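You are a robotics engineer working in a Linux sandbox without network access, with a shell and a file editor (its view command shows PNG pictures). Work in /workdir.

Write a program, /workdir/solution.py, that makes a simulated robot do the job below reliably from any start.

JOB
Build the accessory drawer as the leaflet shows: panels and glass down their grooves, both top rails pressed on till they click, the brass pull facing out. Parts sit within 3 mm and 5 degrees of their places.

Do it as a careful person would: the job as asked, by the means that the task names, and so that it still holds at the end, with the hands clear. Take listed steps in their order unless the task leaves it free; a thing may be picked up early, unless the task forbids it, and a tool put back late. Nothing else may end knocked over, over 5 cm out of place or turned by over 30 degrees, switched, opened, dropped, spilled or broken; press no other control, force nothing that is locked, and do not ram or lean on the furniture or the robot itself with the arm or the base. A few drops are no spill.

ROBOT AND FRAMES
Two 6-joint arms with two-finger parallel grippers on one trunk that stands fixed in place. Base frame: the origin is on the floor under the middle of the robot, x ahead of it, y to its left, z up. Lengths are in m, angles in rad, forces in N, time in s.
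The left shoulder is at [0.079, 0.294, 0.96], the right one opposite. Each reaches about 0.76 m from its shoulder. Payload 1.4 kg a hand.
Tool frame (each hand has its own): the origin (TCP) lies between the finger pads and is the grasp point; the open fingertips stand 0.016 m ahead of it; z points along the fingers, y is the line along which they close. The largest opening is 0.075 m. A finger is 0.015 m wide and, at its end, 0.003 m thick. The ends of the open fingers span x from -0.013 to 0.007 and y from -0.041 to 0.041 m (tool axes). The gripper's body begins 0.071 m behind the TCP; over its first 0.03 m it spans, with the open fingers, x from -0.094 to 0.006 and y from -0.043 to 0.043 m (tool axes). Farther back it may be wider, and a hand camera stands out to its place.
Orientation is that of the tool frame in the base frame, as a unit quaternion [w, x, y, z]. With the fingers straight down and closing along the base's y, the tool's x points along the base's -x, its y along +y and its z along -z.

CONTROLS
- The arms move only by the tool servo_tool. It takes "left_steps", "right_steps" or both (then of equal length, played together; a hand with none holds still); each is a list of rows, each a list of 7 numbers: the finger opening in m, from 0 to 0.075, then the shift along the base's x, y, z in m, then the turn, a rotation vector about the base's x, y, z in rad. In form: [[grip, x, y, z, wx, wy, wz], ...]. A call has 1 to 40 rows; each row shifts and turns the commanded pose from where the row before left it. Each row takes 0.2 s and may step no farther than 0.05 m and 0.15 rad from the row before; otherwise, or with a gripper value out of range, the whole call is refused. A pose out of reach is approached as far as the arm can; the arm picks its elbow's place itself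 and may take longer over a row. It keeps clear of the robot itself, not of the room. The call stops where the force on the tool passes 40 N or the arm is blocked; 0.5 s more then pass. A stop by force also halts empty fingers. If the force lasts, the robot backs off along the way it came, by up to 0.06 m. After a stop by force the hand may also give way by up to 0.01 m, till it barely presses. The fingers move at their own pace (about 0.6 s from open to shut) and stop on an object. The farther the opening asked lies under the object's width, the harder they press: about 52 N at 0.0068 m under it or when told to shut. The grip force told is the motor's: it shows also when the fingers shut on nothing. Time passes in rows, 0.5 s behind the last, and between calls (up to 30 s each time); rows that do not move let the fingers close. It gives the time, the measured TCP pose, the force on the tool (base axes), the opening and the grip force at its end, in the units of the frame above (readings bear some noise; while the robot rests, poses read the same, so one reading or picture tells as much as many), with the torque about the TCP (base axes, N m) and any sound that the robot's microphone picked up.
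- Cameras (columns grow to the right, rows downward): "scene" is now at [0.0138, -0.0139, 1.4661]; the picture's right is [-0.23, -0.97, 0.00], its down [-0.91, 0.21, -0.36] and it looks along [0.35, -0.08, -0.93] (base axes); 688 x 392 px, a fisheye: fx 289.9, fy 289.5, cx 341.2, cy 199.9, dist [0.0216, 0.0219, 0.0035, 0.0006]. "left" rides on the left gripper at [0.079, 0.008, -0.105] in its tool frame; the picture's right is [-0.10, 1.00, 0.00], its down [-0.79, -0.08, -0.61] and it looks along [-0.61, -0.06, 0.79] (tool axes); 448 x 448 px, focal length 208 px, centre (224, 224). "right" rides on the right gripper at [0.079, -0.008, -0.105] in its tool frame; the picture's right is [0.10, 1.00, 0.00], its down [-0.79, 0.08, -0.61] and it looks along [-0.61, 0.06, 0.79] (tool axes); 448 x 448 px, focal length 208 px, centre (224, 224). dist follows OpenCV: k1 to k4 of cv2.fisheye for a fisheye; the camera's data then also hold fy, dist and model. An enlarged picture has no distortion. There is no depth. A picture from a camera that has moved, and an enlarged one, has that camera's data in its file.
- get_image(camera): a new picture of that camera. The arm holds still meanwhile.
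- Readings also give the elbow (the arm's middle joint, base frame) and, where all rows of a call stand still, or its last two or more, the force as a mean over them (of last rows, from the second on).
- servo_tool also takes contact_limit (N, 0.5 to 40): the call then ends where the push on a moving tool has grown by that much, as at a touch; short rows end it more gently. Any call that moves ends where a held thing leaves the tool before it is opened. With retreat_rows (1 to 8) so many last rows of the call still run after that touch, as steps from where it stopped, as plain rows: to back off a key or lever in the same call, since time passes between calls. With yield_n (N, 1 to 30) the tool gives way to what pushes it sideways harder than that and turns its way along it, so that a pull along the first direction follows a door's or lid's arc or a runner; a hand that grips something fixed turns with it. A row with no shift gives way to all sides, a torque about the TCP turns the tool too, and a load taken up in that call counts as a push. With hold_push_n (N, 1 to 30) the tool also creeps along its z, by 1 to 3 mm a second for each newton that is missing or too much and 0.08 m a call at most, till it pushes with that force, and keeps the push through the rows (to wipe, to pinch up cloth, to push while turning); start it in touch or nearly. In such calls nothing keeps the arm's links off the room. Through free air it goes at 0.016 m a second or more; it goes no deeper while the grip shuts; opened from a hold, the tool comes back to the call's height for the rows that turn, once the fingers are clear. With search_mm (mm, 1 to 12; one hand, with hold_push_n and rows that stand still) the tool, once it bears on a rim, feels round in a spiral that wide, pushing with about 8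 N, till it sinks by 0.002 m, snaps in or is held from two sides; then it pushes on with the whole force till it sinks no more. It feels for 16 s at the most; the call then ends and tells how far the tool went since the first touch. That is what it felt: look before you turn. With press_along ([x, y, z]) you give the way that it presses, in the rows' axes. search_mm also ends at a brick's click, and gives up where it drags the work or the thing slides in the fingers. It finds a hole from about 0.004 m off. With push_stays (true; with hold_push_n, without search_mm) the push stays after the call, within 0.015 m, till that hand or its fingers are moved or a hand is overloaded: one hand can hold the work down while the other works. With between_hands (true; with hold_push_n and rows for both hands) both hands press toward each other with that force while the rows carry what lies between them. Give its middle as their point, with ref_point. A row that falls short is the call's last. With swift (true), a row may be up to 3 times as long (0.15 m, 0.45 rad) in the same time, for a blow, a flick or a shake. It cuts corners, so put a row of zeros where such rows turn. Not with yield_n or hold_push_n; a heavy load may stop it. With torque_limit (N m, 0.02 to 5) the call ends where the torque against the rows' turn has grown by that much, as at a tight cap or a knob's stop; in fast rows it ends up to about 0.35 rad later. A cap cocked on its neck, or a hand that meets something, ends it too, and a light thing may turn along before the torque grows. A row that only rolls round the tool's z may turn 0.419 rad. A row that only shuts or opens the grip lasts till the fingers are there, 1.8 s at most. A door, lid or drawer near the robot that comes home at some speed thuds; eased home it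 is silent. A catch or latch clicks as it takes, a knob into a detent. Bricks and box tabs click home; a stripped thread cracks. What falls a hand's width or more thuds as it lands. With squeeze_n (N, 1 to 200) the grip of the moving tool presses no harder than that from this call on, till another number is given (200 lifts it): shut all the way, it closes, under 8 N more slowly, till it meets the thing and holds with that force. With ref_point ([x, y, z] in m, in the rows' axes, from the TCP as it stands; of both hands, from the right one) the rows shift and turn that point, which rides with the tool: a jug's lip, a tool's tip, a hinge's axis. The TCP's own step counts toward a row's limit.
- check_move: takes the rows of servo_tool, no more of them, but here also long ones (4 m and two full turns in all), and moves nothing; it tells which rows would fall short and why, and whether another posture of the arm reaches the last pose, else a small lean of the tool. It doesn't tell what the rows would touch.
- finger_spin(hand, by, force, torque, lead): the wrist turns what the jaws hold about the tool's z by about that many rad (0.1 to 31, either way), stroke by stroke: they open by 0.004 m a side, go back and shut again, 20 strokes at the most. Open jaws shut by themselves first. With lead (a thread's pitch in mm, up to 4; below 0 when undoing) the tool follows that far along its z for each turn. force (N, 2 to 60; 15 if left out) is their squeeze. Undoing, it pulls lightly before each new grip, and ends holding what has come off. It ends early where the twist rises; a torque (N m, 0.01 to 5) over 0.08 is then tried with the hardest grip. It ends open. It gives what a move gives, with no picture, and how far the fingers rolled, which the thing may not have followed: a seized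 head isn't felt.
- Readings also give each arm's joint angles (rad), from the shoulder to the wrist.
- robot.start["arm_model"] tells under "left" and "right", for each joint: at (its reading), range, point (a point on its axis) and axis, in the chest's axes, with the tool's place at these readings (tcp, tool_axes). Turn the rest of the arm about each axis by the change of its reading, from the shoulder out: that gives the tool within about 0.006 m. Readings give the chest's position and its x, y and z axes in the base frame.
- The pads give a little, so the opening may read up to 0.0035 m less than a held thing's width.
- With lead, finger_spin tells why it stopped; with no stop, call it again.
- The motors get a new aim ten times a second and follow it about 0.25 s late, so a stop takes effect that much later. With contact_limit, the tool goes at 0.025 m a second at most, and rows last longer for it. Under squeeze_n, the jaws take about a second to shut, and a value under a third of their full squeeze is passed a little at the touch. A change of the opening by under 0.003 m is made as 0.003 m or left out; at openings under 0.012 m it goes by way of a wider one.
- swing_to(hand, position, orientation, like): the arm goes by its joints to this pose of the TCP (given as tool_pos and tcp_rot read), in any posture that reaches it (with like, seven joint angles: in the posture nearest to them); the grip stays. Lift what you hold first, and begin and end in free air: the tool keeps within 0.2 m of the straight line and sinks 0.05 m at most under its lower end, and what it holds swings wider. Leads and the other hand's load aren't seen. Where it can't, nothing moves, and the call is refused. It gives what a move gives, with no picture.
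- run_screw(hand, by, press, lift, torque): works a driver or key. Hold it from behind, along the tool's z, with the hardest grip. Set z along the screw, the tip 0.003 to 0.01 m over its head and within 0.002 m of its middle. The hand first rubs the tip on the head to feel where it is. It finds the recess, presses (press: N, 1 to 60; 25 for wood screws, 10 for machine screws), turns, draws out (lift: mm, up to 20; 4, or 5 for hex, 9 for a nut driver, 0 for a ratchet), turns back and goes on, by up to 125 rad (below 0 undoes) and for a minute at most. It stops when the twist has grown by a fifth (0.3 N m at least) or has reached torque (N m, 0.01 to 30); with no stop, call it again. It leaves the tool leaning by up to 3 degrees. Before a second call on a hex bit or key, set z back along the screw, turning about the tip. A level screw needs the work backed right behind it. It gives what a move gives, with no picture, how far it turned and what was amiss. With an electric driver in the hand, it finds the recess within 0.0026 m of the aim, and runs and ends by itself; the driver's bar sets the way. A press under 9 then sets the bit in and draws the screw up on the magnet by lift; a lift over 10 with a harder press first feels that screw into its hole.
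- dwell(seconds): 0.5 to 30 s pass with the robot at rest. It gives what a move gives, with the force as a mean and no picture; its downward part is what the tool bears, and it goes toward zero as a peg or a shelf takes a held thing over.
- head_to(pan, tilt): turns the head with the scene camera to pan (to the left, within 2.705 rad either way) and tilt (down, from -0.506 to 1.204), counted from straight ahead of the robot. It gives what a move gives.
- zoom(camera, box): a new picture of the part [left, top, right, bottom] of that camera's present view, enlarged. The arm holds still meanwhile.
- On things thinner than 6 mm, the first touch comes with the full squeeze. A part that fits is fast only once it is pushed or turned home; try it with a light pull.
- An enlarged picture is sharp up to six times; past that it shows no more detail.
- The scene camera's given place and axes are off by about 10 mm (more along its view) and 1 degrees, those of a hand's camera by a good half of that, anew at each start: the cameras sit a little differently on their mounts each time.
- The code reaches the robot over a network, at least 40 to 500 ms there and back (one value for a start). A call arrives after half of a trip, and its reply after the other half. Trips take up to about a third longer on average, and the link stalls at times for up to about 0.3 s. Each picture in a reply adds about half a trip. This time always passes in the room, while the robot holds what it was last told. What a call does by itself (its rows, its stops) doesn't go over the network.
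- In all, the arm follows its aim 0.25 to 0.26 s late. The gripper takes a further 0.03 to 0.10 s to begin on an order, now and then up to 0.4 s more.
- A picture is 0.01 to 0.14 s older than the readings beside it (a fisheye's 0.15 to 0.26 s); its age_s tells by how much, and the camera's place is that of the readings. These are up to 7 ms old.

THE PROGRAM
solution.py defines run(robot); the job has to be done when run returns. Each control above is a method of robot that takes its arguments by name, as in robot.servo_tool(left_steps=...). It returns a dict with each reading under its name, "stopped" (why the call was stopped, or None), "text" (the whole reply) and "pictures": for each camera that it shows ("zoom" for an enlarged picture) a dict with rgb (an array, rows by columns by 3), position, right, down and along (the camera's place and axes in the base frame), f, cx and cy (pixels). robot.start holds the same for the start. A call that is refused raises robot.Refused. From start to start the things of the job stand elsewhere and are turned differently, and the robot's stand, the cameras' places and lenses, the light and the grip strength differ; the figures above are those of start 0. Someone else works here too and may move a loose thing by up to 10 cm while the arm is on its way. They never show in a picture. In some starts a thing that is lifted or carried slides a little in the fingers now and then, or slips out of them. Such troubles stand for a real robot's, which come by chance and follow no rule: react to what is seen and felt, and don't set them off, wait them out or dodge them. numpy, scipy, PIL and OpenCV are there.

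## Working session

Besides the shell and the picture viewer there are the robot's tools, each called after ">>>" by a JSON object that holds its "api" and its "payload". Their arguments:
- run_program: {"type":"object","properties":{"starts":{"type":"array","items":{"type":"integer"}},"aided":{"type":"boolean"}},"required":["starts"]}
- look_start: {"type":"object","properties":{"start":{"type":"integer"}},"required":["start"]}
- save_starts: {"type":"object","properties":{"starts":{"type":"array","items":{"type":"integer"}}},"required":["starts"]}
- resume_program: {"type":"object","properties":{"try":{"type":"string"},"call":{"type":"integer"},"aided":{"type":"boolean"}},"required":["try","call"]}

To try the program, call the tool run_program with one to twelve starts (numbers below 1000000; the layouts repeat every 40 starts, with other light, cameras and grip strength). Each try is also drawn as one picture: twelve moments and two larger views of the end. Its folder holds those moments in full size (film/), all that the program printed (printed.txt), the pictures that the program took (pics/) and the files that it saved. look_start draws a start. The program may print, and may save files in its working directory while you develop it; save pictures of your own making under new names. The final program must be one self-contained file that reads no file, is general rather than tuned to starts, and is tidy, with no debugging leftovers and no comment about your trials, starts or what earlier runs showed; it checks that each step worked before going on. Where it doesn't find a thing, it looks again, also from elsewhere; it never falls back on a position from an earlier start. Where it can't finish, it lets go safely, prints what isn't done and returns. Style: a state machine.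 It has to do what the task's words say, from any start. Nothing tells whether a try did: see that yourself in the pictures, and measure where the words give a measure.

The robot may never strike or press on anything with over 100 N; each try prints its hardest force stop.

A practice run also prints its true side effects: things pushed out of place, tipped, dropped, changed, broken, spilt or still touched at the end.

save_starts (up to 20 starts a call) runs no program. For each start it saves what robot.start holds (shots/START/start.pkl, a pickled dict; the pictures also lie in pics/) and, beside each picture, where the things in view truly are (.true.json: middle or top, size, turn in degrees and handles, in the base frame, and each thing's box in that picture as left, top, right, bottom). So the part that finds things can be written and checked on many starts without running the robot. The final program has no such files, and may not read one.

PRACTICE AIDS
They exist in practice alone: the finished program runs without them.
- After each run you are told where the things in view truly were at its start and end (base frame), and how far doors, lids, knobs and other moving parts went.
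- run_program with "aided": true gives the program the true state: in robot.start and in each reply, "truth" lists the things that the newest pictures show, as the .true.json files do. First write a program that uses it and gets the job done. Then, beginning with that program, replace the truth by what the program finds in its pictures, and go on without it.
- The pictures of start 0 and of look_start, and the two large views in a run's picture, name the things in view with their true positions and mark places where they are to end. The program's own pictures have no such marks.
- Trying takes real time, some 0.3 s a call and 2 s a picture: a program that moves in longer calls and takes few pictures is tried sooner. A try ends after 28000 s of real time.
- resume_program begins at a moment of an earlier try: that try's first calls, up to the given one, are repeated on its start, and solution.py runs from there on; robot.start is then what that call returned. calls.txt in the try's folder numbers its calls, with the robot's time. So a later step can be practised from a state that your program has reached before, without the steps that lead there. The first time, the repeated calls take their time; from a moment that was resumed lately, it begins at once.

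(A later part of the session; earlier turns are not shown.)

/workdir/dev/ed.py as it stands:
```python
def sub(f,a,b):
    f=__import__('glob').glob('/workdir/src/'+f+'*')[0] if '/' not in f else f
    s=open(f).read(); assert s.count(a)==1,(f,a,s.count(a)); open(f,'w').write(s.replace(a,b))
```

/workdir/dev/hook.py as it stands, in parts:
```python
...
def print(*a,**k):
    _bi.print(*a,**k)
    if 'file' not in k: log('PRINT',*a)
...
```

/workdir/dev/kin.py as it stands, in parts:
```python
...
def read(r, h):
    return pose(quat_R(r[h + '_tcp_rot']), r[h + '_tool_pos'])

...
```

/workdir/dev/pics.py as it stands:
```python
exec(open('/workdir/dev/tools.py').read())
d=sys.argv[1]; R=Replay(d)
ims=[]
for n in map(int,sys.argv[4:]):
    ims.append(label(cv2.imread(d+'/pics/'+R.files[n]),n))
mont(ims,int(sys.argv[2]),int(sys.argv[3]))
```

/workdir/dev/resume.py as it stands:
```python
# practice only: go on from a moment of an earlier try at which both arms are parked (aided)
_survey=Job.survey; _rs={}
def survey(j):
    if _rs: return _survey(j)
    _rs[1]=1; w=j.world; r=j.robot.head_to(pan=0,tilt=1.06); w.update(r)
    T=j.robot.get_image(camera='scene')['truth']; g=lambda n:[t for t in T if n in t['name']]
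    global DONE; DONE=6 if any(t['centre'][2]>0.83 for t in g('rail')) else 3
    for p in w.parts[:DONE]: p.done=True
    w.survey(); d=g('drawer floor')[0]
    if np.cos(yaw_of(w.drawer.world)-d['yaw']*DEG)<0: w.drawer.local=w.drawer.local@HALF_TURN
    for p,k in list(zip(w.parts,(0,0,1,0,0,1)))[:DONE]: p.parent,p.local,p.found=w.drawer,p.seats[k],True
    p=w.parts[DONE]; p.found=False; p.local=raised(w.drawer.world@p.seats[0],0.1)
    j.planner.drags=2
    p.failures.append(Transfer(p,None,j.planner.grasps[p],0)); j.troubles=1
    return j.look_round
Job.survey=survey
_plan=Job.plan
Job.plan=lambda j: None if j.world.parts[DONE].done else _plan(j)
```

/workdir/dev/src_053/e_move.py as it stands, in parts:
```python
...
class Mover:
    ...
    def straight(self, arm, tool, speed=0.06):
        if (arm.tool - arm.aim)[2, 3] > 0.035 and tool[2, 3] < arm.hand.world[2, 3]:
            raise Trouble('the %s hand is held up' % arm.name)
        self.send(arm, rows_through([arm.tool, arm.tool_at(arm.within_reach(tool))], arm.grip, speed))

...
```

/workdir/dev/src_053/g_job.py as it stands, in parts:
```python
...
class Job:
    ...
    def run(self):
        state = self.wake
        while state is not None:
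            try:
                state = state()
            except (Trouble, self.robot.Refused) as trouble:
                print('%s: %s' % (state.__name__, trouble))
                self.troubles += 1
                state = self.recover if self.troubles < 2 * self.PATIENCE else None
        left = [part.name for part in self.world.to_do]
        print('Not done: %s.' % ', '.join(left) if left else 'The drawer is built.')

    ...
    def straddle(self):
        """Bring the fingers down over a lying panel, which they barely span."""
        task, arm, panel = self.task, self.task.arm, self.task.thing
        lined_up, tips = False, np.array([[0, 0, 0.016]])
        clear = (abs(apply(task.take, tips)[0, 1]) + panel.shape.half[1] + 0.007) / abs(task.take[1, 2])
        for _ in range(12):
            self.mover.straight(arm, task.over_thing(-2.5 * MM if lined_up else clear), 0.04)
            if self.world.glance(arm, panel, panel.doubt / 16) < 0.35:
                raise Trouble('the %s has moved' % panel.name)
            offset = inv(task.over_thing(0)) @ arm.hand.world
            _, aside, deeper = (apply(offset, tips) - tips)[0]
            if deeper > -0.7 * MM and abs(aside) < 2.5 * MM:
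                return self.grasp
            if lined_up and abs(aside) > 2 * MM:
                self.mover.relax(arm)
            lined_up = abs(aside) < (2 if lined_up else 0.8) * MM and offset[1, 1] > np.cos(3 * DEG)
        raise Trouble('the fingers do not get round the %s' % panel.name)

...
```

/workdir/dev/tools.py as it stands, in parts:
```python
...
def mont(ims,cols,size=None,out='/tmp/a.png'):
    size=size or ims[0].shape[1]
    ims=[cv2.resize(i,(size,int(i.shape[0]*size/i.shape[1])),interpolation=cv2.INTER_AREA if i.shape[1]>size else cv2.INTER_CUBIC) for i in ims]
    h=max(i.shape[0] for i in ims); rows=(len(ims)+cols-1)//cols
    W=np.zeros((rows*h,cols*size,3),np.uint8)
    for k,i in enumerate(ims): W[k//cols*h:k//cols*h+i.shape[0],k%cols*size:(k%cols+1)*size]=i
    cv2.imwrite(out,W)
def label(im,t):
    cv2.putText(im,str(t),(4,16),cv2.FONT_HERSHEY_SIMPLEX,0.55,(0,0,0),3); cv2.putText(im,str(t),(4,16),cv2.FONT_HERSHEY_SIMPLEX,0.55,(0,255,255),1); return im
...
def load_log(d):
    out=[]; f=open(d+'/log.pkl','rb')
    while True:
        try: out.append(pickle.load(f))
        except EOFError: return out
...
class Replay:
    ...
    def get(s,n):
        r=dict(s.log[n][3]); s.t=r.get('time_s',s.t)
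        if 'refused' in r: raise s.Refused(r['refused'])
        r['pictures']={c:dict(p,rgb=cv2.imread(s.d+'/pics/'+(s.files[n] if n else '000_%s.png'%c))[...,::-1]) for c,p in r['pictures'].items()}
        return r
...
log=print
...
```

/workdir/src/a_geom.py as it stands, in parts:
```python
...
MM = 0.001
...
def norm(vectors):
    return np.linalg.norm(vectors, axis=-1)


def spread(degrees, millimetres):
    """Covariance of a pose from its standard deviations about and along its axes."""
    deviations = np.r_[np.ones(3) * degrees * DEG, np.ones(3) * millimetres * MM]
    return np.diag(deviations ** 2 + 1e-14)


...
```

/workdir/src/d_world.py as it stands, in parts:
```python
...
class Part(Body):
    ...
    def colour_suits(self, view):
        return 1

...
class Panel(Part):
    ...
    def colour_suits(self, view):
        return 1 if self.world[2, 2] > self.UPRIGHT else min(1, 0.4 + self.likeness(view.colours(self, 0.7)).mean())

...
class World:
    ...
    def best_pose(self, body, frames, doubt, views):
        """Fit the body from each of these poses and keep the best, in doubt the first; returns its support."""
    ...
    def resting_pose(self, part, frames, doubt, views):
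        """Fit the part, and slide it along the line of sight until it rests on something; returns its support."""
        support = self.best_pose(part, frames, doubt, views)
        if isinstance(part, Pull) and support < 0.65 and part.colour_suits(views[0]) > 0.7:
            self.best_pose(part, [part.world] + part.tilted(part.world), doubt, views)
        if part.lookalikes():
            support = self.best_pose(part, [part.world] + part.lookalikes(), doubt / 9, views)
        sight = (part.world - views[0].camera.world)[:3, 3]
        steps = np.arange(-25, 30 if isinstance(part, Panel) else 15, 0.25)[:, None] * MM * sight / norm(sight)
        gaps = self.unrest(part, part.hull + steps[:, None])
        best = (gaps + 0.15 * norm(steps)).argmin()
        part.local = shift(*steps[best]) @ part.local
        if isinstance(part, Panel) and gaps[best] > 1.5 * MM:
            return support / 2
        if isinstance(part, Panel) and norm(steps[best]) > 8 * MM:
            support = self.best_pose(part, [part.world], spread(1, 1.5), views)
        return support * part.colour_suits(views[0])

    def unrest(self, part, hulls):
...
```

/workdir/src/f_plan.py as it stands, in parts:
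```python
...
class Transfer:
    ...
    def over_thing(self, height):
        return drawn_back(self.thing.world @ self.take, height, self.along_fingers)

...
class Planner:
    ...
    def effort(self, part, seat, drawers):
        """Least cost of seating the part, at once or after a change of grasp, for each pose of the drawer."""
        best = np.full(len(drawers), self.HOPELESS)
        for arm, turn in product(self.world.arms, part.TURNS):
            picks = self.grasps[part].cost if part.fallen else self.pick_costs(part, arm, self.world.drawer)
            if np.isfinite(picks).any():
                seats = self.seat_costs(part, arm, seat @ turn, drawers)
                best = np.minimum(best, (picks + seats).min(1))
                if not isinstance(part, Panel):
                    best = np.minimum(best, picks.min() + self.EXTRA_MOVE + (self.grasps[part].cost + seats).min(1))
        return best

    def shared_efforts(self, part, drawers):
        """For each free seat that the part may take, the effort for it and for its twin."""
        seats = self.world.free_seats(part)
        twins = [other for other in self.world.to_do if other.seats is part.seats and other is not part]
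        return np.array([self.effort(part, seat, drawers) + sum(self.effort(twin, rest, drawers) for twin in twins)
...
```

```bash
cd /workdir && sed -n '/^class Arm/,/def update/p' src/c_arm.py | head -60; grep -n "robot.start" src/*.py
```

```text
class Arm:
    """Kinematics of one arm, and how its true pose differs from its readings."""
    JOINTS = [0, 1, 3, 4, 5, 6]
    STIFFNESS = np.array([80, 80, 80, 10, 10, 10])
    DRIFT = spread(0.7, 2.0)

    def __init__(self, name, start):
        self.name = name
        self.side = 1 if name == 'left' else -1
        self.measure_links(start['arm_model'][name], np.array(start['chest position']))
        self.hand = Body(palm_shape())
        self.fingers = [Body(finger_shape(s), self.hand) for s in (1, -1)]
        self.lens = start['pictures'][name]
        self.camera = Body(Shape([block(-12, 12, -12, 12, -26, -2)], coarse=12), self.hand)
        self.camera.expect(inv(self.told(start)) @ told_pose(self.lens), spread(0.5, [4, 4, 8]))
        sizes = zip(self.lengths / MM, (45, 38, 40), (45, 38, 90))
        self.links = [Body(Shape([block(-back, half, -half, half, -30, length + 35)], coarse=40))
                      for length, half, back in sizes]
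        self.bodies = [self.hand, self.camera] + self.fingers + self.links
        self.error = np.zeros(24)
        self.error_cov = np.diag(np.r_[(np.array([0.5, 0.6, 0.6, 1.5, 1.5, 2.0]) * DEG) ** 2,
                                       np.diag(spread([0.2, 0.2, 0.8], [7, 7, 1.5])), np.diag(spread(1.5, 3)), np.diag(self.DRIFT)])
        self.angles = self.solve(self.told(start))
        self.load = None
        self.grip = WIDEST
        self.update(start)
        self.aim = self.tool

    def measure_links(self, model, chest):
        points, axes = np.array(model['point']) + chest, np.array(model['axis'])
        tool = pose(np.array(model['tool_axes']).T, model['tcp'] + chest)
        wrist = points[6] + axes[6] * ((points[5] - points[6]) @ axes[6])
        self.base = np.r_[points[0, :2], points[1, 2]]
        self.shoulder = norm(points[1, :2] - points[0, :2])
        self.lengths = norm(np.diff([points[1], points[3], points[4], wrist], axis=0))
        self.wrist = apply(inv(tool), wrist[None])[0]
        angles = self.solve(tool)
        signs = np.sign((axes[self.JOINTS] * self.jacobian(angles)[:3].T).sum(1))
        room = (np.array(model['range']) - np.array(model['at'])[:, None])[self.JOINTS]
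        self.limits = np.sort(angles[:, None] + signs[:, None] * room, 1)
        self.limits[2, 0] = 0.3

    def told(self, reading):
        w, x, y, z = reading[self.name + '_tcp_rot']
        return pose(Rotation.from_quat([x, y, z, w]).as_matrix(), reading[self.name + '_tool_pos'])

    def solve(self, tools):
        """Joint angles that give these tool poses."""
        turn = tools[..., :3, :3]
        x, y, z = np.moveaxis(tools[..., :3, 3] + turn @ self.wrist - self.base, -1, 0)
        heading = np.arctan2(y, x)
        c, s = np.cos(heading), np.sin(heading)
        across = c[..., None] * turn[..., 1, :] - s[..., None] * turn[..., 0, :]
        pitch = np.arctan2(c * turn[..., 0, 2] + s * turn[..., 1, 2], turn[..., 2, 2]) % (2 * np.pi)
        upper, fore, last = self.lengths
        out, up = np.hypot(x, y) - self.shoulder - last * np.sin(pitch), z - last * np.cos(pitch)
        elbow = np.arccos(np.clip((out ** 2 + up ** 2 - upper ** 2 - fore ** 2) / (2 * upper * fore), -1, 1))
        shoulder = np.arctan2(out, up) - np.arctan2(fore * np.sin(elbow), upper + fore * np.cos(elbow))
        return np.stack([heading, shoulder, elbow, pitch - shoulder - elbow,
                         -np.arcsin(np.clip(across[..., 2], -1, 1)), np.arctan2(across[..., 0], across[..., 1])], -1)
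src/d_world.py:241:        self.arms = [Arm(name, robot.start) for name in HANDS]
src/d_world.py:294:        lens = self.robot.start['pictures'][name]
```

```bash
cd /workdir && cat >> dev/resume.py <<'EOF'
_run=run
def run(robot):
    robot.start['pictures']={c:robot.get_image(camera=c)['pictures'][c] for c in ('scene','left','right')}
    _run(robot)
EOF
sh dev/mk dev/resume.py
```

```text
(no output)
```

>>> {"api": "resume_program", "payload": {"try": "052_start409", "call": 333, "aided": true}}

```text
start 409: the program ran to its end; ended at 1126 s after 483 calls; force stops 0; side effects: none; picture: runs/055_start409/film.png
truly, at the start (base frame, m): drawer floor middle [0.41, -0.123, 0.796], turned 79.0 degrees; side panel middle [0.419, 0.111, 0.784], turned -90.0 degrees; side panel middle [0.419, 0.176, 0.784], turned -90.0 degrees; back panel middle [0.384, -0.383, 0.784], turned 0.0 degrees; glass pane middle [0.385, -0.318, 0.784], turned 0.0 degrees; brass pull middle [0.232, 0.098, 0.756], turned 18.0 degrees; top rail middle [0.404, 0.339, 0.755], turned 38.0 degrees; top rail middle [0.371, -0.514, 0.754], turned -176.0 degrees; grey work board middle [0.387, -0.103, 0.752], turned -90.0 degrees; olive lounge shorts middle [0.699, 0.135, 0.77], its own corners (two of the hem, then the upper outer ends) [[0.748, 0.126, 0.741], [0.744, 0.237, 0.741], [0.627, 0.26, 0.744], [0.602, 0.118, 0.743]], the middle of its top edge [0.676, 0.216, 0.741], 19% lying open
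truly, at the end (base frame, m): drawer floor middle [0.41, -0.123, 0.796], turned 80.0 degrees; side panel middle [0.386, -0.259, 0.8], turned -100.0 degrees; side panel middle [0.436, 0.014, 0.8], turned -100.0 degrees; back panel middle [0.313, -0.104, 0.8], turned 80.0 degrees; glass pane middle [0.562, -0.166, 0.75], turned 75.0 degrees; brass pull middle [0.255, 0.248, 0.756], turned 90.0 degrees; top rail middle [0.404, 0.339, 0.755], turned 38.0 degrees; top rail middle [0.371, -0.514, 0.754], turned -176.0 degrees
straddle: the fingers do not get round the glass pane
approach: the glass pane is not where it was seen
search: the glass pane is not to be seen
search: the glass pane is not to be seen
search: the glass pane is not to be seen
search: the glass pane is not to be seen
search: the glass pane is not to be seen
Not done: glass pane, first top rail, second top rail, brass pull.
```

```bash
cd /workdir; d=$(ls -d runs/05*_start409 | tail -1); grep "TASK\|PUSH\|PRINT\|rest glass\|grip\|meeting" $d/dbg.txt | cut -c1-150 | head -60
```

```text
   17 rest glass pane 0.13 (500.8 -124.9 798.7 | y79.1 p0.1 r-0.0)
   18 rest glass pane 0.09 (378.1 -300.1 783.6 | y-0.9 p-0.0 r-0.7)
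   19 rest glass pane 0.17 (375.3 -293.9 783.6 | y-2.0 p-0.4 r-5.2)
   20 rest glass pane 0.54 (510.1 -128.1 819.0 | y73.1 p-0.2 r7.4)
   21 rest glass pane 0.32 (252.0 -86.7 759.9 | y79.4 p-0.6 r-111.0)
   22 rest glass pane 0.33 (217.9 -69.8 869.5 | y-90.8 p0.0 r-75.7)
   23 rest glass pane 0.30 (534.1 -232.9 754.8 | y73.9 p-0.5 r85.5)
   24 rest glass pane 0.20 (488.4 -190.1 826.0 | y51.9 p26.8 r92.1)
   25 rest glass pane 0.37 (222.3 -362.0 775.3 | y89.5 p-1.3 r-48.4)
   26 rest glass pane 0.29 (215.1 -311.9 864.4 | y-90.4 p1.6 r-89.6)
   27 rest glass pane 0.61 (556.4 -152.5 753.5 | y73.3 p-0.4 r91.8)
   28 rest glass pane 0.25 (487.1 -150.4 842.1 | y74.5 p-1.9 r100.7)
TASK glass pane right to None take (-6.3 14.0 -3.0 | y-159.0 p0.0 r-90.0)
PRINT straddle: the fingers do not get round the glass pane
   grip 0.075
   69 rest glass pane 0.55 (555.6 -150.8 750.1 | y74.4 p-0.1 r91.7)
   70 rest glass pane 0.15 (377.9 -293.8 783.0 | y-1.6 p-0.1 r-6.3)
   71 rest glass pane 0.15 (376.8 -291.2 783.3 | y-1.4 p-0.2 r-2.8)
   72 rest glass pane 0.32 (252.9 -81.4 759.8 | y79.3 p-0.4 r-111.2)
   73 rest glass pane 0.32 (218.3 -72.1 867.8 | y89.9 p-2.6 r-104.3)
   74 rest glass pane 0.37 (222.8 -366.5 773.1 | y89.0 p0.4 r-48.7)
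   75 rest glass pane 0.29 (214.8 -310.2 865.7 | y-90.6 p1.1 r-89.7)
   76 rest glass pane 0.32 (255.9 -66.4 759.5 | y79.3 p-0.3 r-111.2)
   77 rest glass pane 0.32 (220.1 -62.8 860.5 | y88.5 p2.7 r-104.2)
   78 rest glass pane 0.30 (242.4 -239.5 768.7 | y-90.6 p1.2 r-76.1)
   79 rest glass pane 0.45 (234.1 -211.1 803.3 | y-96.3 p-20.1 r-74.8)
   85 rest glass pane 0.00 (377.8 -301.6 783.6 | y-0.8 p0.0 r0.0)
   86 rest glass pane 0.00 (377.8 -301.6 783.6 | y-0.8 p0.0 r-0.0)
   87 rest glass pane 0.31 (508.2 229.6 758.3 | y89.2 p0.0 r-124.3)
   88 rest glass pane 0.44 (410.4 322.7 769.5 | y179.9 p1.0 r-62.0)
   89 rest glass pane 0.30 (691.2 625.6 750.7 | y-178.6 p-0.5 r73.2)
   90 rest glass pane 0.24 (506.2 317.8 774.8 | y88.7 p-1.5 r53.7)
   93 rest glass pane 0.00 (377.8 -301.6 783.6 | y-0.8 p0.0 r0.0)
   94 rest glass pane 0.00 (377.8 -301.6 783.6 | y-0.8 p0.0 r-0.0)
   95 rest glass pane 0.28 (501.5 210.7 761.5 | y89.8 p-0.8 r-118.1)
   96 rest glass pane 0.12 (376.2 215.2 772.0 | y96.1 p0.8 r-51.7)
   97 rest glass pane 0.17 (384.6 198.2 806.2 | y88.8 p-28.1 r-89.0)
   98 rest glass pane 0.12 (438.4 195.1 769.0 | y116.0 p0.5 r57.1)
   99 rest glass pane 0.14 (420.9 228.1 843.9 | y124.6 p-1.0 r90.9)
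   100 rest glass pane 0.70 (526.3 -239.6 755.5 | y-103.6 p1.0 r86.8)
   101 rest glass pane 0.25 (490.4 -45.4 829.2 | y-49.7 p51.6 r66.8)
TASK glass pane right to None take (103.2 13.8 0.0 | y152.0 p0.0 r-90.0)
PRINT approach: the glass pane is not where it was seen
   grip 0.075
   112 rest glass pane 0.25 (524.6 -248.5 754.8 | y-104.1 p2.0 r87.5)
   113 rest glass pane 0.17 (377.5 -288.7 783.5 | y-0.8 p0.0 r-1.1)
   114 rest glass pane 0.17 (376.2 -290.6 783.1 | y-0.8 p0.2 r-3.8)
   115 rest glass pane 0.32 (251.3 -91.2 759.0 | y79.2 p-0.1 r-110.9)
   116 rest glass pane 0.34 (218.4 -69.1 867.2 | y-90.6 p0.7 r-75.8)
   117 rest glass pane 0.36 (223.4 -361.4 772.0 | y89.1 p0.1 r-49.1)
   118 rest glass pane 0.30 (215.9 -319.7 862.6 | y-90.0 p3.3 r-75.9)
   119 rest glass pane 0.32 (255.5 -67.8 759.6 | y79.2 p-0.2 r-111.3)
   120 rest glass pane 0.33 (218.0 -70.6 868.9 | y-91.2 p-1.5 r-75.6)
   121 rest glass pane 0.33 (226.6 -232.6 771.0 | y89.5 p-0.1 r-52.0)
   122 rest glass pane 0.30 (229.9 -200.4 820.0 | y-100.8 p-33.8 r-72.8)
   128 rest glass pane 0.00 (377.8 -301.6 783.6 | y-0.8 p0.0 r0.0)
   129 rest glass pane 0.00 (377.8 -301.6 783.6 | y-0.8 p0.0 r-0.0)
   130 rest glass pane 0.34 (406.2 619.3 753.3 | y-0.3 p-1.0 r-68.4)
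   131 rest glass pane 0.29 (503.6 231.3 762.8 | y91.1 p-2.7 r58.3)
   132 rest glass pane 0.30 (438.2 619.7 750.1 | y-0.0 p-0.3 r-72.7)
```

```bash
cd /workdir; export OMP_NUM_THREADS=1; sed -n '/^TASK glass/,/PRINT/p' runs/055_start409/dbg.txt | head -24 | cut -c1-170; grep -n "best glass" runs/055_start409/dbg.txt | sed -n '22,26p;30,34p' | cut -c1-120; python dev/pics.py runs/055_start409 4 320 $(python - <<'EOF'
exec(open('dev/tools.py').read())
L=load_log('runs/055_start409'); ns=[e[0] for e in L if e[1]=='get_image' and 30<e[0]<66]
print(*[ns[0],ns[1],ns[3],ns[5],ns[8],ns[-1]],69,100)
EOF
)
```

```text
TASK glass pane right to None take (-6.3 14.0 -3.0 | y-159.0 p0.0 r-90.0)
32 483s APPROACH
   35 obs r[2.2 -1.4 -0.9|-12.3 11.8 -0.1] M 75/90 T 77/85 d[-0.4 -0.6 -0.7|1.1 -3.3 2.7]
   35 best glass pane 0.85 (559.3 -152.1 750.1 | y72.7 p0.3 r91.4)
36 533s STRADDLE
   38 obs r[2.5 -1.5 -0.5|-11.0 10.5 -0.6] M 78 T 83 d[0.2 -0.0 -0.1|-0.0 0.3 -0.2]
   40 obs r[2.6 -1.6 -0.6|-10.4 10.4 -0.6] M 77 T 82 d[0.1 0.0 -0.0|-0.0 0.2 -0.0]
   42 obs r[2.7 -1.5 -0.5|-10.5 10.3 -1.4] M 82 T 82 d[0.0 -0.1 -0.0|-0.0 -0.1 -0.0]
   44 obs r[2.7 -1.6 -0.6|-10.1 10.1 -1.4] M 79 T 82 d[0.0 0.0 -0.0|-0.0 0.2 0.1]
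   46 obs r[2.8 -1.6 -0.6|-9.4 9.7 -1.1] M 80 T 83 d[0.1 0.1 -0.0|-0.0 0.1 -0.3]
   48 obs r[2.8 -1.6 -0.6|-9.6 9.5 -1.8] M 78 T 82 d[0.0 0.1 0.0|-0.0 -0.2 -0.5]
   50 obs r[2.8 -1.6 -0.6|-9.6 9.4 -2.0] M 81 T 83 d[0.1 -0.0 -0.1|0.0 0.1 -0.0]
   52 obs r[2.8 -1.7 -0.6|-9.3 9.3 -1.8] M 82 T 83 d[0.3 0.6 0.0|-0.0 0.3 -1.7]
   54 obs r[2.8 -1.7 -0.5|-9.2 9.3 -1.7] M 83 T 80 d[0.1 0.4 -0.0|-0.1 -0.2 -0.8]
   56 obs r[2.8 -1.7 -0.5|-9.0 9.2 -1.7] M 78 T 83 d[-0.2 0.1 0.1|-0.0 0.1 -0.0]
   58 obs r[2.9 -1.7 -0.6|-9.1 8.8 -2.3] M 80 T 81 d[0.1 -0.0 -0.1|-0.1 -0.3 -0.2]
   61 obs r[2.8 -1.6 -0.6|-9.3 9.7 -1.9] M 82 T 85 d[-0.8 -0.0 0.3|0.4 0.5 0.4]
PRINT straddle: the fingers do not get round the glass pane
TASK glass pane right to None take (103.2 13.8 0.0 | y152.0 p0.0 r-90.0)
101 603s APPROACH
   105 obsm r[-2.5 0.7 -1.0|7.9 -12.1 -0.7] M 72/78 T 36/41 d[0.7 -0.8 -0.6|4.8 2.1 1.6]
   105 best glass pane 0.40 (523.7 -244.0 757.6 | y-104.4 p1.6 r87.5)
PRINT approach: the glass pane is not where it was seen
33:   23 best glass pane 0.44 (524.3 -228.3 768.6 | y73.6 p-0.5 r86.5)
34:   23 best glass pane 0.44 (524.3 -228.3 768.7 | y73.6 p-0.6 r86.5)
35:   23 best glass pane 0.42 (534.1 -232.9 754.8 | y73.9 p-0.5 r85.5)
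37:   24 best glass pane 0.41 (488.6 -190.1 825.6 | y51.8 p26.8 r92.1)
38:   24 best glass pane 0.41 (488.7 -190.2 825.6 | y51.9 p26.8 r92.1)
44:   26 best glass pane 0.47 (221.7 -322.8 842.9 | y89.6 p-1.6 r-90.5)
45:   26 best glass pane 0.59 (221.7 -322.8 842.9 | y-90.4 p1.6 r-89.6)
47:   27 best glass pane 0.77 (546.5 -152.0 766.3 | y73.3 p-0.4 r93.1)
48:   27 best glass pane 0.77 (546.5 -152.1 766.2 | y73.3 p-0.4 r93.1)
49:   27 best glass pane 0.86 (556.4 -152.5 753.5 | y73.3 p-0.4 r91.8)[ WARN:0@0.295] global loadsave.cpp:275 findDecoder imread_('runs/055_start409/pics/000_scene.png'): can't open/read file: check file path/integrity
Traceback (most recent call last):
  File "/workdir/dev/pics.py", line 2, in <module>
    d=sys.argv[1]; R=Replay(d)
                     ~~~~~~^^^
  File "<string>", line 42, in __init__
  File "<string>", line 46, in get
TypeError: 'NoneType' object is not subscriptable
```

View /tmp/a.png

```text
The path /tmp/a.png does not exist. Please provide a valid path.
```

```bash
cd /workdir && export OMP_NUM_THREADS=1; ls runs/055_start409/pics | head -4 | tr '\n' ' '; python - <<'EOF'
exec(open('dev/tools.py').read())
d='runs/055_start409'; L=load_log(d)
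fs=sorted((f for f in os.listdir(d+'/pics') if f.endswith('png')),key=lambda f:int(f.split('_')[0]))
ns=[e[0] for e in L[1:] if e[3].get('pictures')]; F=dict(zip(ns[::-1],fs[::-1]))
for e in L[36:62]:
    if e[1]=='servo_tool': print(e[0],e[3]['right_tool_pos'],e[3]['right_contact_force'],end=' | ')
mont([label(cv2.imread(d+'/pics/'+F[n]),n) for n in (38,42,46,52,58,69)],3,420)
EOF
```

```text
369_scene.json 369_scene.png 370_left.json 370_left.png 36 [0.5553, -0.1941, 0.8246] [-2.9, 0.0, 0.3] | 37 [0.5618, -0.1784, 0.7725] [0.7, -0.3, 1.0] | 39 [0.5628, -0.1747, 0.7707] [10.8, 0.0, 1.0] | 41 [0.5628, -0.1748, 0.7687] [-7.9, -1.9, 1.8] | 43 [0.5624, -0.1741, 0.7706] [-0.9, -0.9, 1.6] | 45 [0.5619, -0.1736, 0.7704] [9.3, -1.0, 0.5] | 47 [0.5605, -0.1732, 0.7702] [-3.2, -1.5, 1.2] | 49 [0.5609, -0.1725, 0.7686] [-4.4, -2.4, 3.2] | 51 [0.56, -0.17, 0.7686] [3.3, -1.2, 1.3] | 53 [0.5585, -0.1693, 0.7697] [1.6, -1.4, 1.4] | 55 [0.5595, -0.168, 0.765] [8.8, -0.3, 2.7] | 57 [0.5597, -0.167, 0.7633] [-11.4, -4.9, 6.1] | 59 [0.5606, -0.1685, 0.7649] [4.1, -0.3, 2.1] | 60 [0.5583, -0.1697, 0.7661] [3.2, 0.1, 0.6] | 
```

View /tmp/a.png

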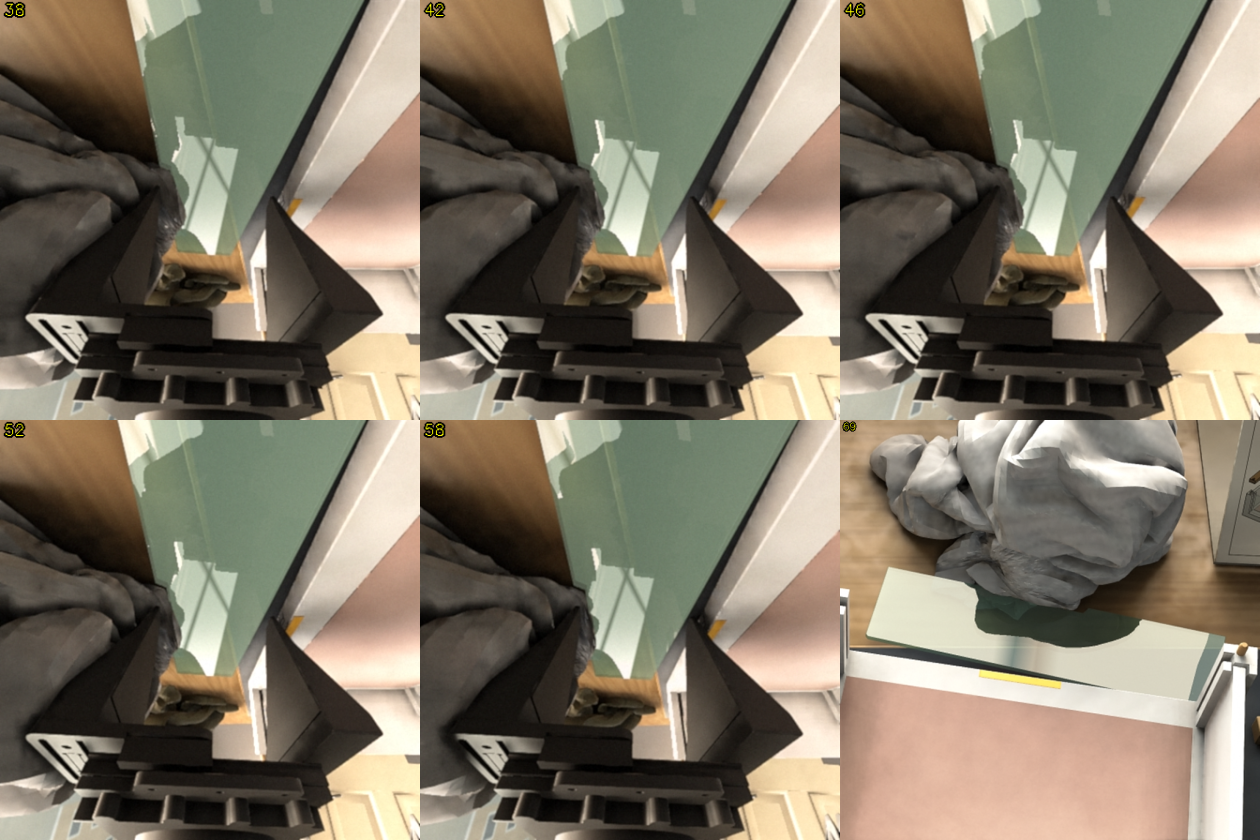

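```bash
cd /workdir && export OMP_NUM_THREADS=1; python - <<'EOF'
exec(open('dev/ed.py').read())
sub('d_',"""        if isinstance(part, Panel) and gaps[best] > 1.5 * MM:
            return support / 2
        if isinstance(part, Panel) and norm(steps[best]) > 8 * MM:
            support = self.best_pose(part, [part.world], spread(1, 1.5), views)
        return support * part.colour_suits(views[0])
""","""        if not isinstance(part, Panel):
            return support * part.colour_suits(views[0])
        if gaps[best] > 1.5 * MM:
            return support / 2
        if norm(steps[best]) > 8 * MM:
            support = self.best_pose(part, [part.world], spread(1, 1.5), views)
        return support - 2 * (1 - support) * (1 - part.colour_suits(views[0]))
""")
sub('g_',"        for _ in range(12):\n            self.mover.straight(arm, task.over_thing(-2.5","        for _ in range(20):\n            self.mover.straight(arm, task.over_thing(-2.5")
sub('g_',"except (Trouble, self.robot.Refused) as trouble","except (Trouble, self.robot.Refused, np.linalg.LinAlgError) as trouble")
EOF
grep "TASK\|PRINT\|BELIEVED" runs/053_start30/dbg.txt | cut -c1-150 | head -14; python - <<'EOF'
exec(open('dev/tools.py').read())
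d='runs/053_start30'; R=Replay(d); T=open(d+'/dbg.txt').read().split('\n')
ns=[]
for i,l in enumerate(T):
    if 'held up' in l: ns.append(int([x for x in T[:i] if ' obs' in x][-1].split()[0]))
print(ns)
for e in R.log[ns[0]-12:ns[0]+2]:
    if e[1]=='servo_tool': print(e[0],e[3]['left_tool_pos'],e[3]['left_contact_force'],e[3]['left_joint angles'],e[3]['text'][:200].split('\n')[0])
mont([label(cv2.imread(d+'/pics/'+R.files[n-1]),n) for n in ns[:3]]+[cv2.imread(sorted(glob.glob(d+'/film/*'))[k]) for k in (3,4,5)],3,420)
EOF
```

```text
   BELIEVED True (213.6 217.4 756.9 | y-100.7 p-1.6 r16.2) TRUE [([0.206, 0.231, 0.756], -101.0, 17)]
TASK brass pull left to board take (-22.5 1.5 15.9 | y2.7 p-27.9 r174.3) goal (-290.0 -105.0 13.0 | y0.0 p0.0 r-22.0) ()
PRINT descend: the left hand is held up
   BELIEVED True (213.8 217.6 756.8 | y-100.7 p-1.4 r16.3) TRUE [([0.206, 0.231, 0.756], -101.0, 17)]
TASK brass pull left to board take (-22.5 1.5 15.9 | y2.7 p-27.9 r174.3) goal (-290.0 -105.0 13.0 | y0.0 p0.0 r-22.0) ()
PRINT descend: the left hand is held up
   BELIEVED True (278.3 -114.0 773.5 | y-89.8 p-1.1 r-177.2) TRUE [([0.206, 0.231, 0.756], -101.0, 17)]
TASK brass pull right to board take (-0.0 -4.9 -11.0 | y90.0 p24.0 r0.0) goal (410.0 -135.0 14.7 | y0.0 p0.0 r-108.0) ()
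PRINT approach: the brass pull is not where it was seen
   BELIEVED True (213.6 217.4 756.9 | y-100.7 p-1.5 r16.2) TRUE [([0.206, 0.231, 0.756], -101.0, 17)]
TASK brass pull left to board take (-22.5 1.5 15.9 | y2.7 p-27.9 r174.3) goal (-290.0 -105.0 13.0 | y0.0 p0.0 r-22.0) ()
PRINT descend: the left hand is held up
   BELIEVED True (213.7 217.4 756.9 | y-100.7 p-1.4 r16.3) TRUE [([0.206, 0.231, 0.756], -101.0, 17)]
TASK brass pull left to board take (-22.5 1.5 15.9 | y2.7 p-27.9 r174.3) goal (-290.0 -105.0 13.0 | y0.0 p0.0 r-22.0) ()
[39, 70, 125, 156]
30 [0.2291, 0.2624, 0.8285] [0.0, 1.2, 1.8] [-0.449, 0.016, 0.0, 2.674, 0.552, 1.082, 0.85] time_s: 61.5
33 [0.2099, 0.2542, 0.8255] [1.0, 2.4, -3.1] [-0.45, 0.007, 0.0, 2.719, 0.565, 1.079, 0.808] time_s: 65.8
34 [0.2099, 0.2543, 0.8255] [0.5, 0.8, -0.4] [-0.452, 0.007, 0.0, 2.719, 0.565, 1.079, 0.808] time_s: 67.0
37 [0.2099, 0.2543, 0.8255] [0.7, 0.6, -0.5] [-0.452, 0.007, 0.0, 2.719, 0.565, 1.079, 0.808] time_s: 70.9
40 [0.2288, 0.2599, 0.9043] [1.0, 0.3, -1.2] [-0.445, -0.237, 0.0, 2.508, 0.97, 1.075, 0.867] time_s: 75.8
```

View /tmp/a.png

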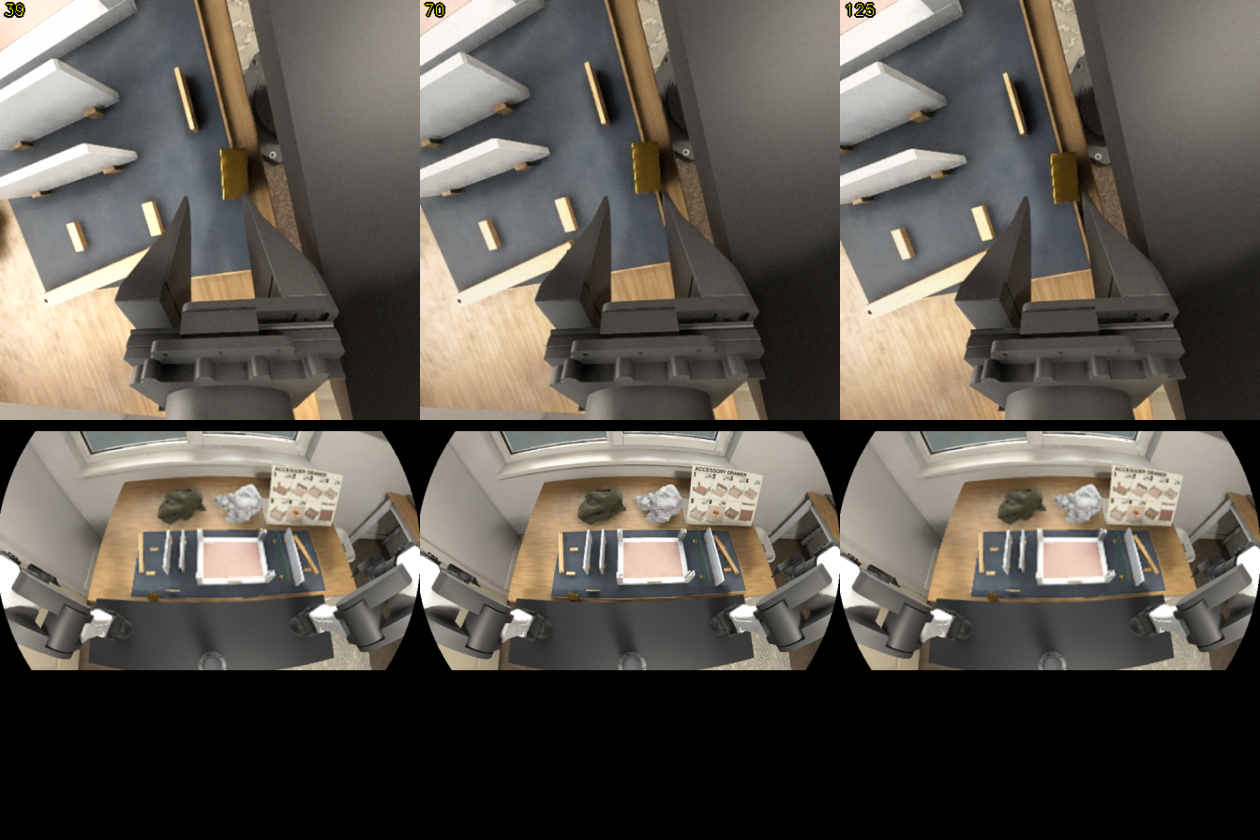

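```bash
cd /workdir && cat src/*.py > solution.py && python -c "import solution; print('ok')" && wc -l solution.py && grep -n "truth\|dbg\|pickle\|open(" solution.py | head
```

```text
ok
2549 solution.py
```

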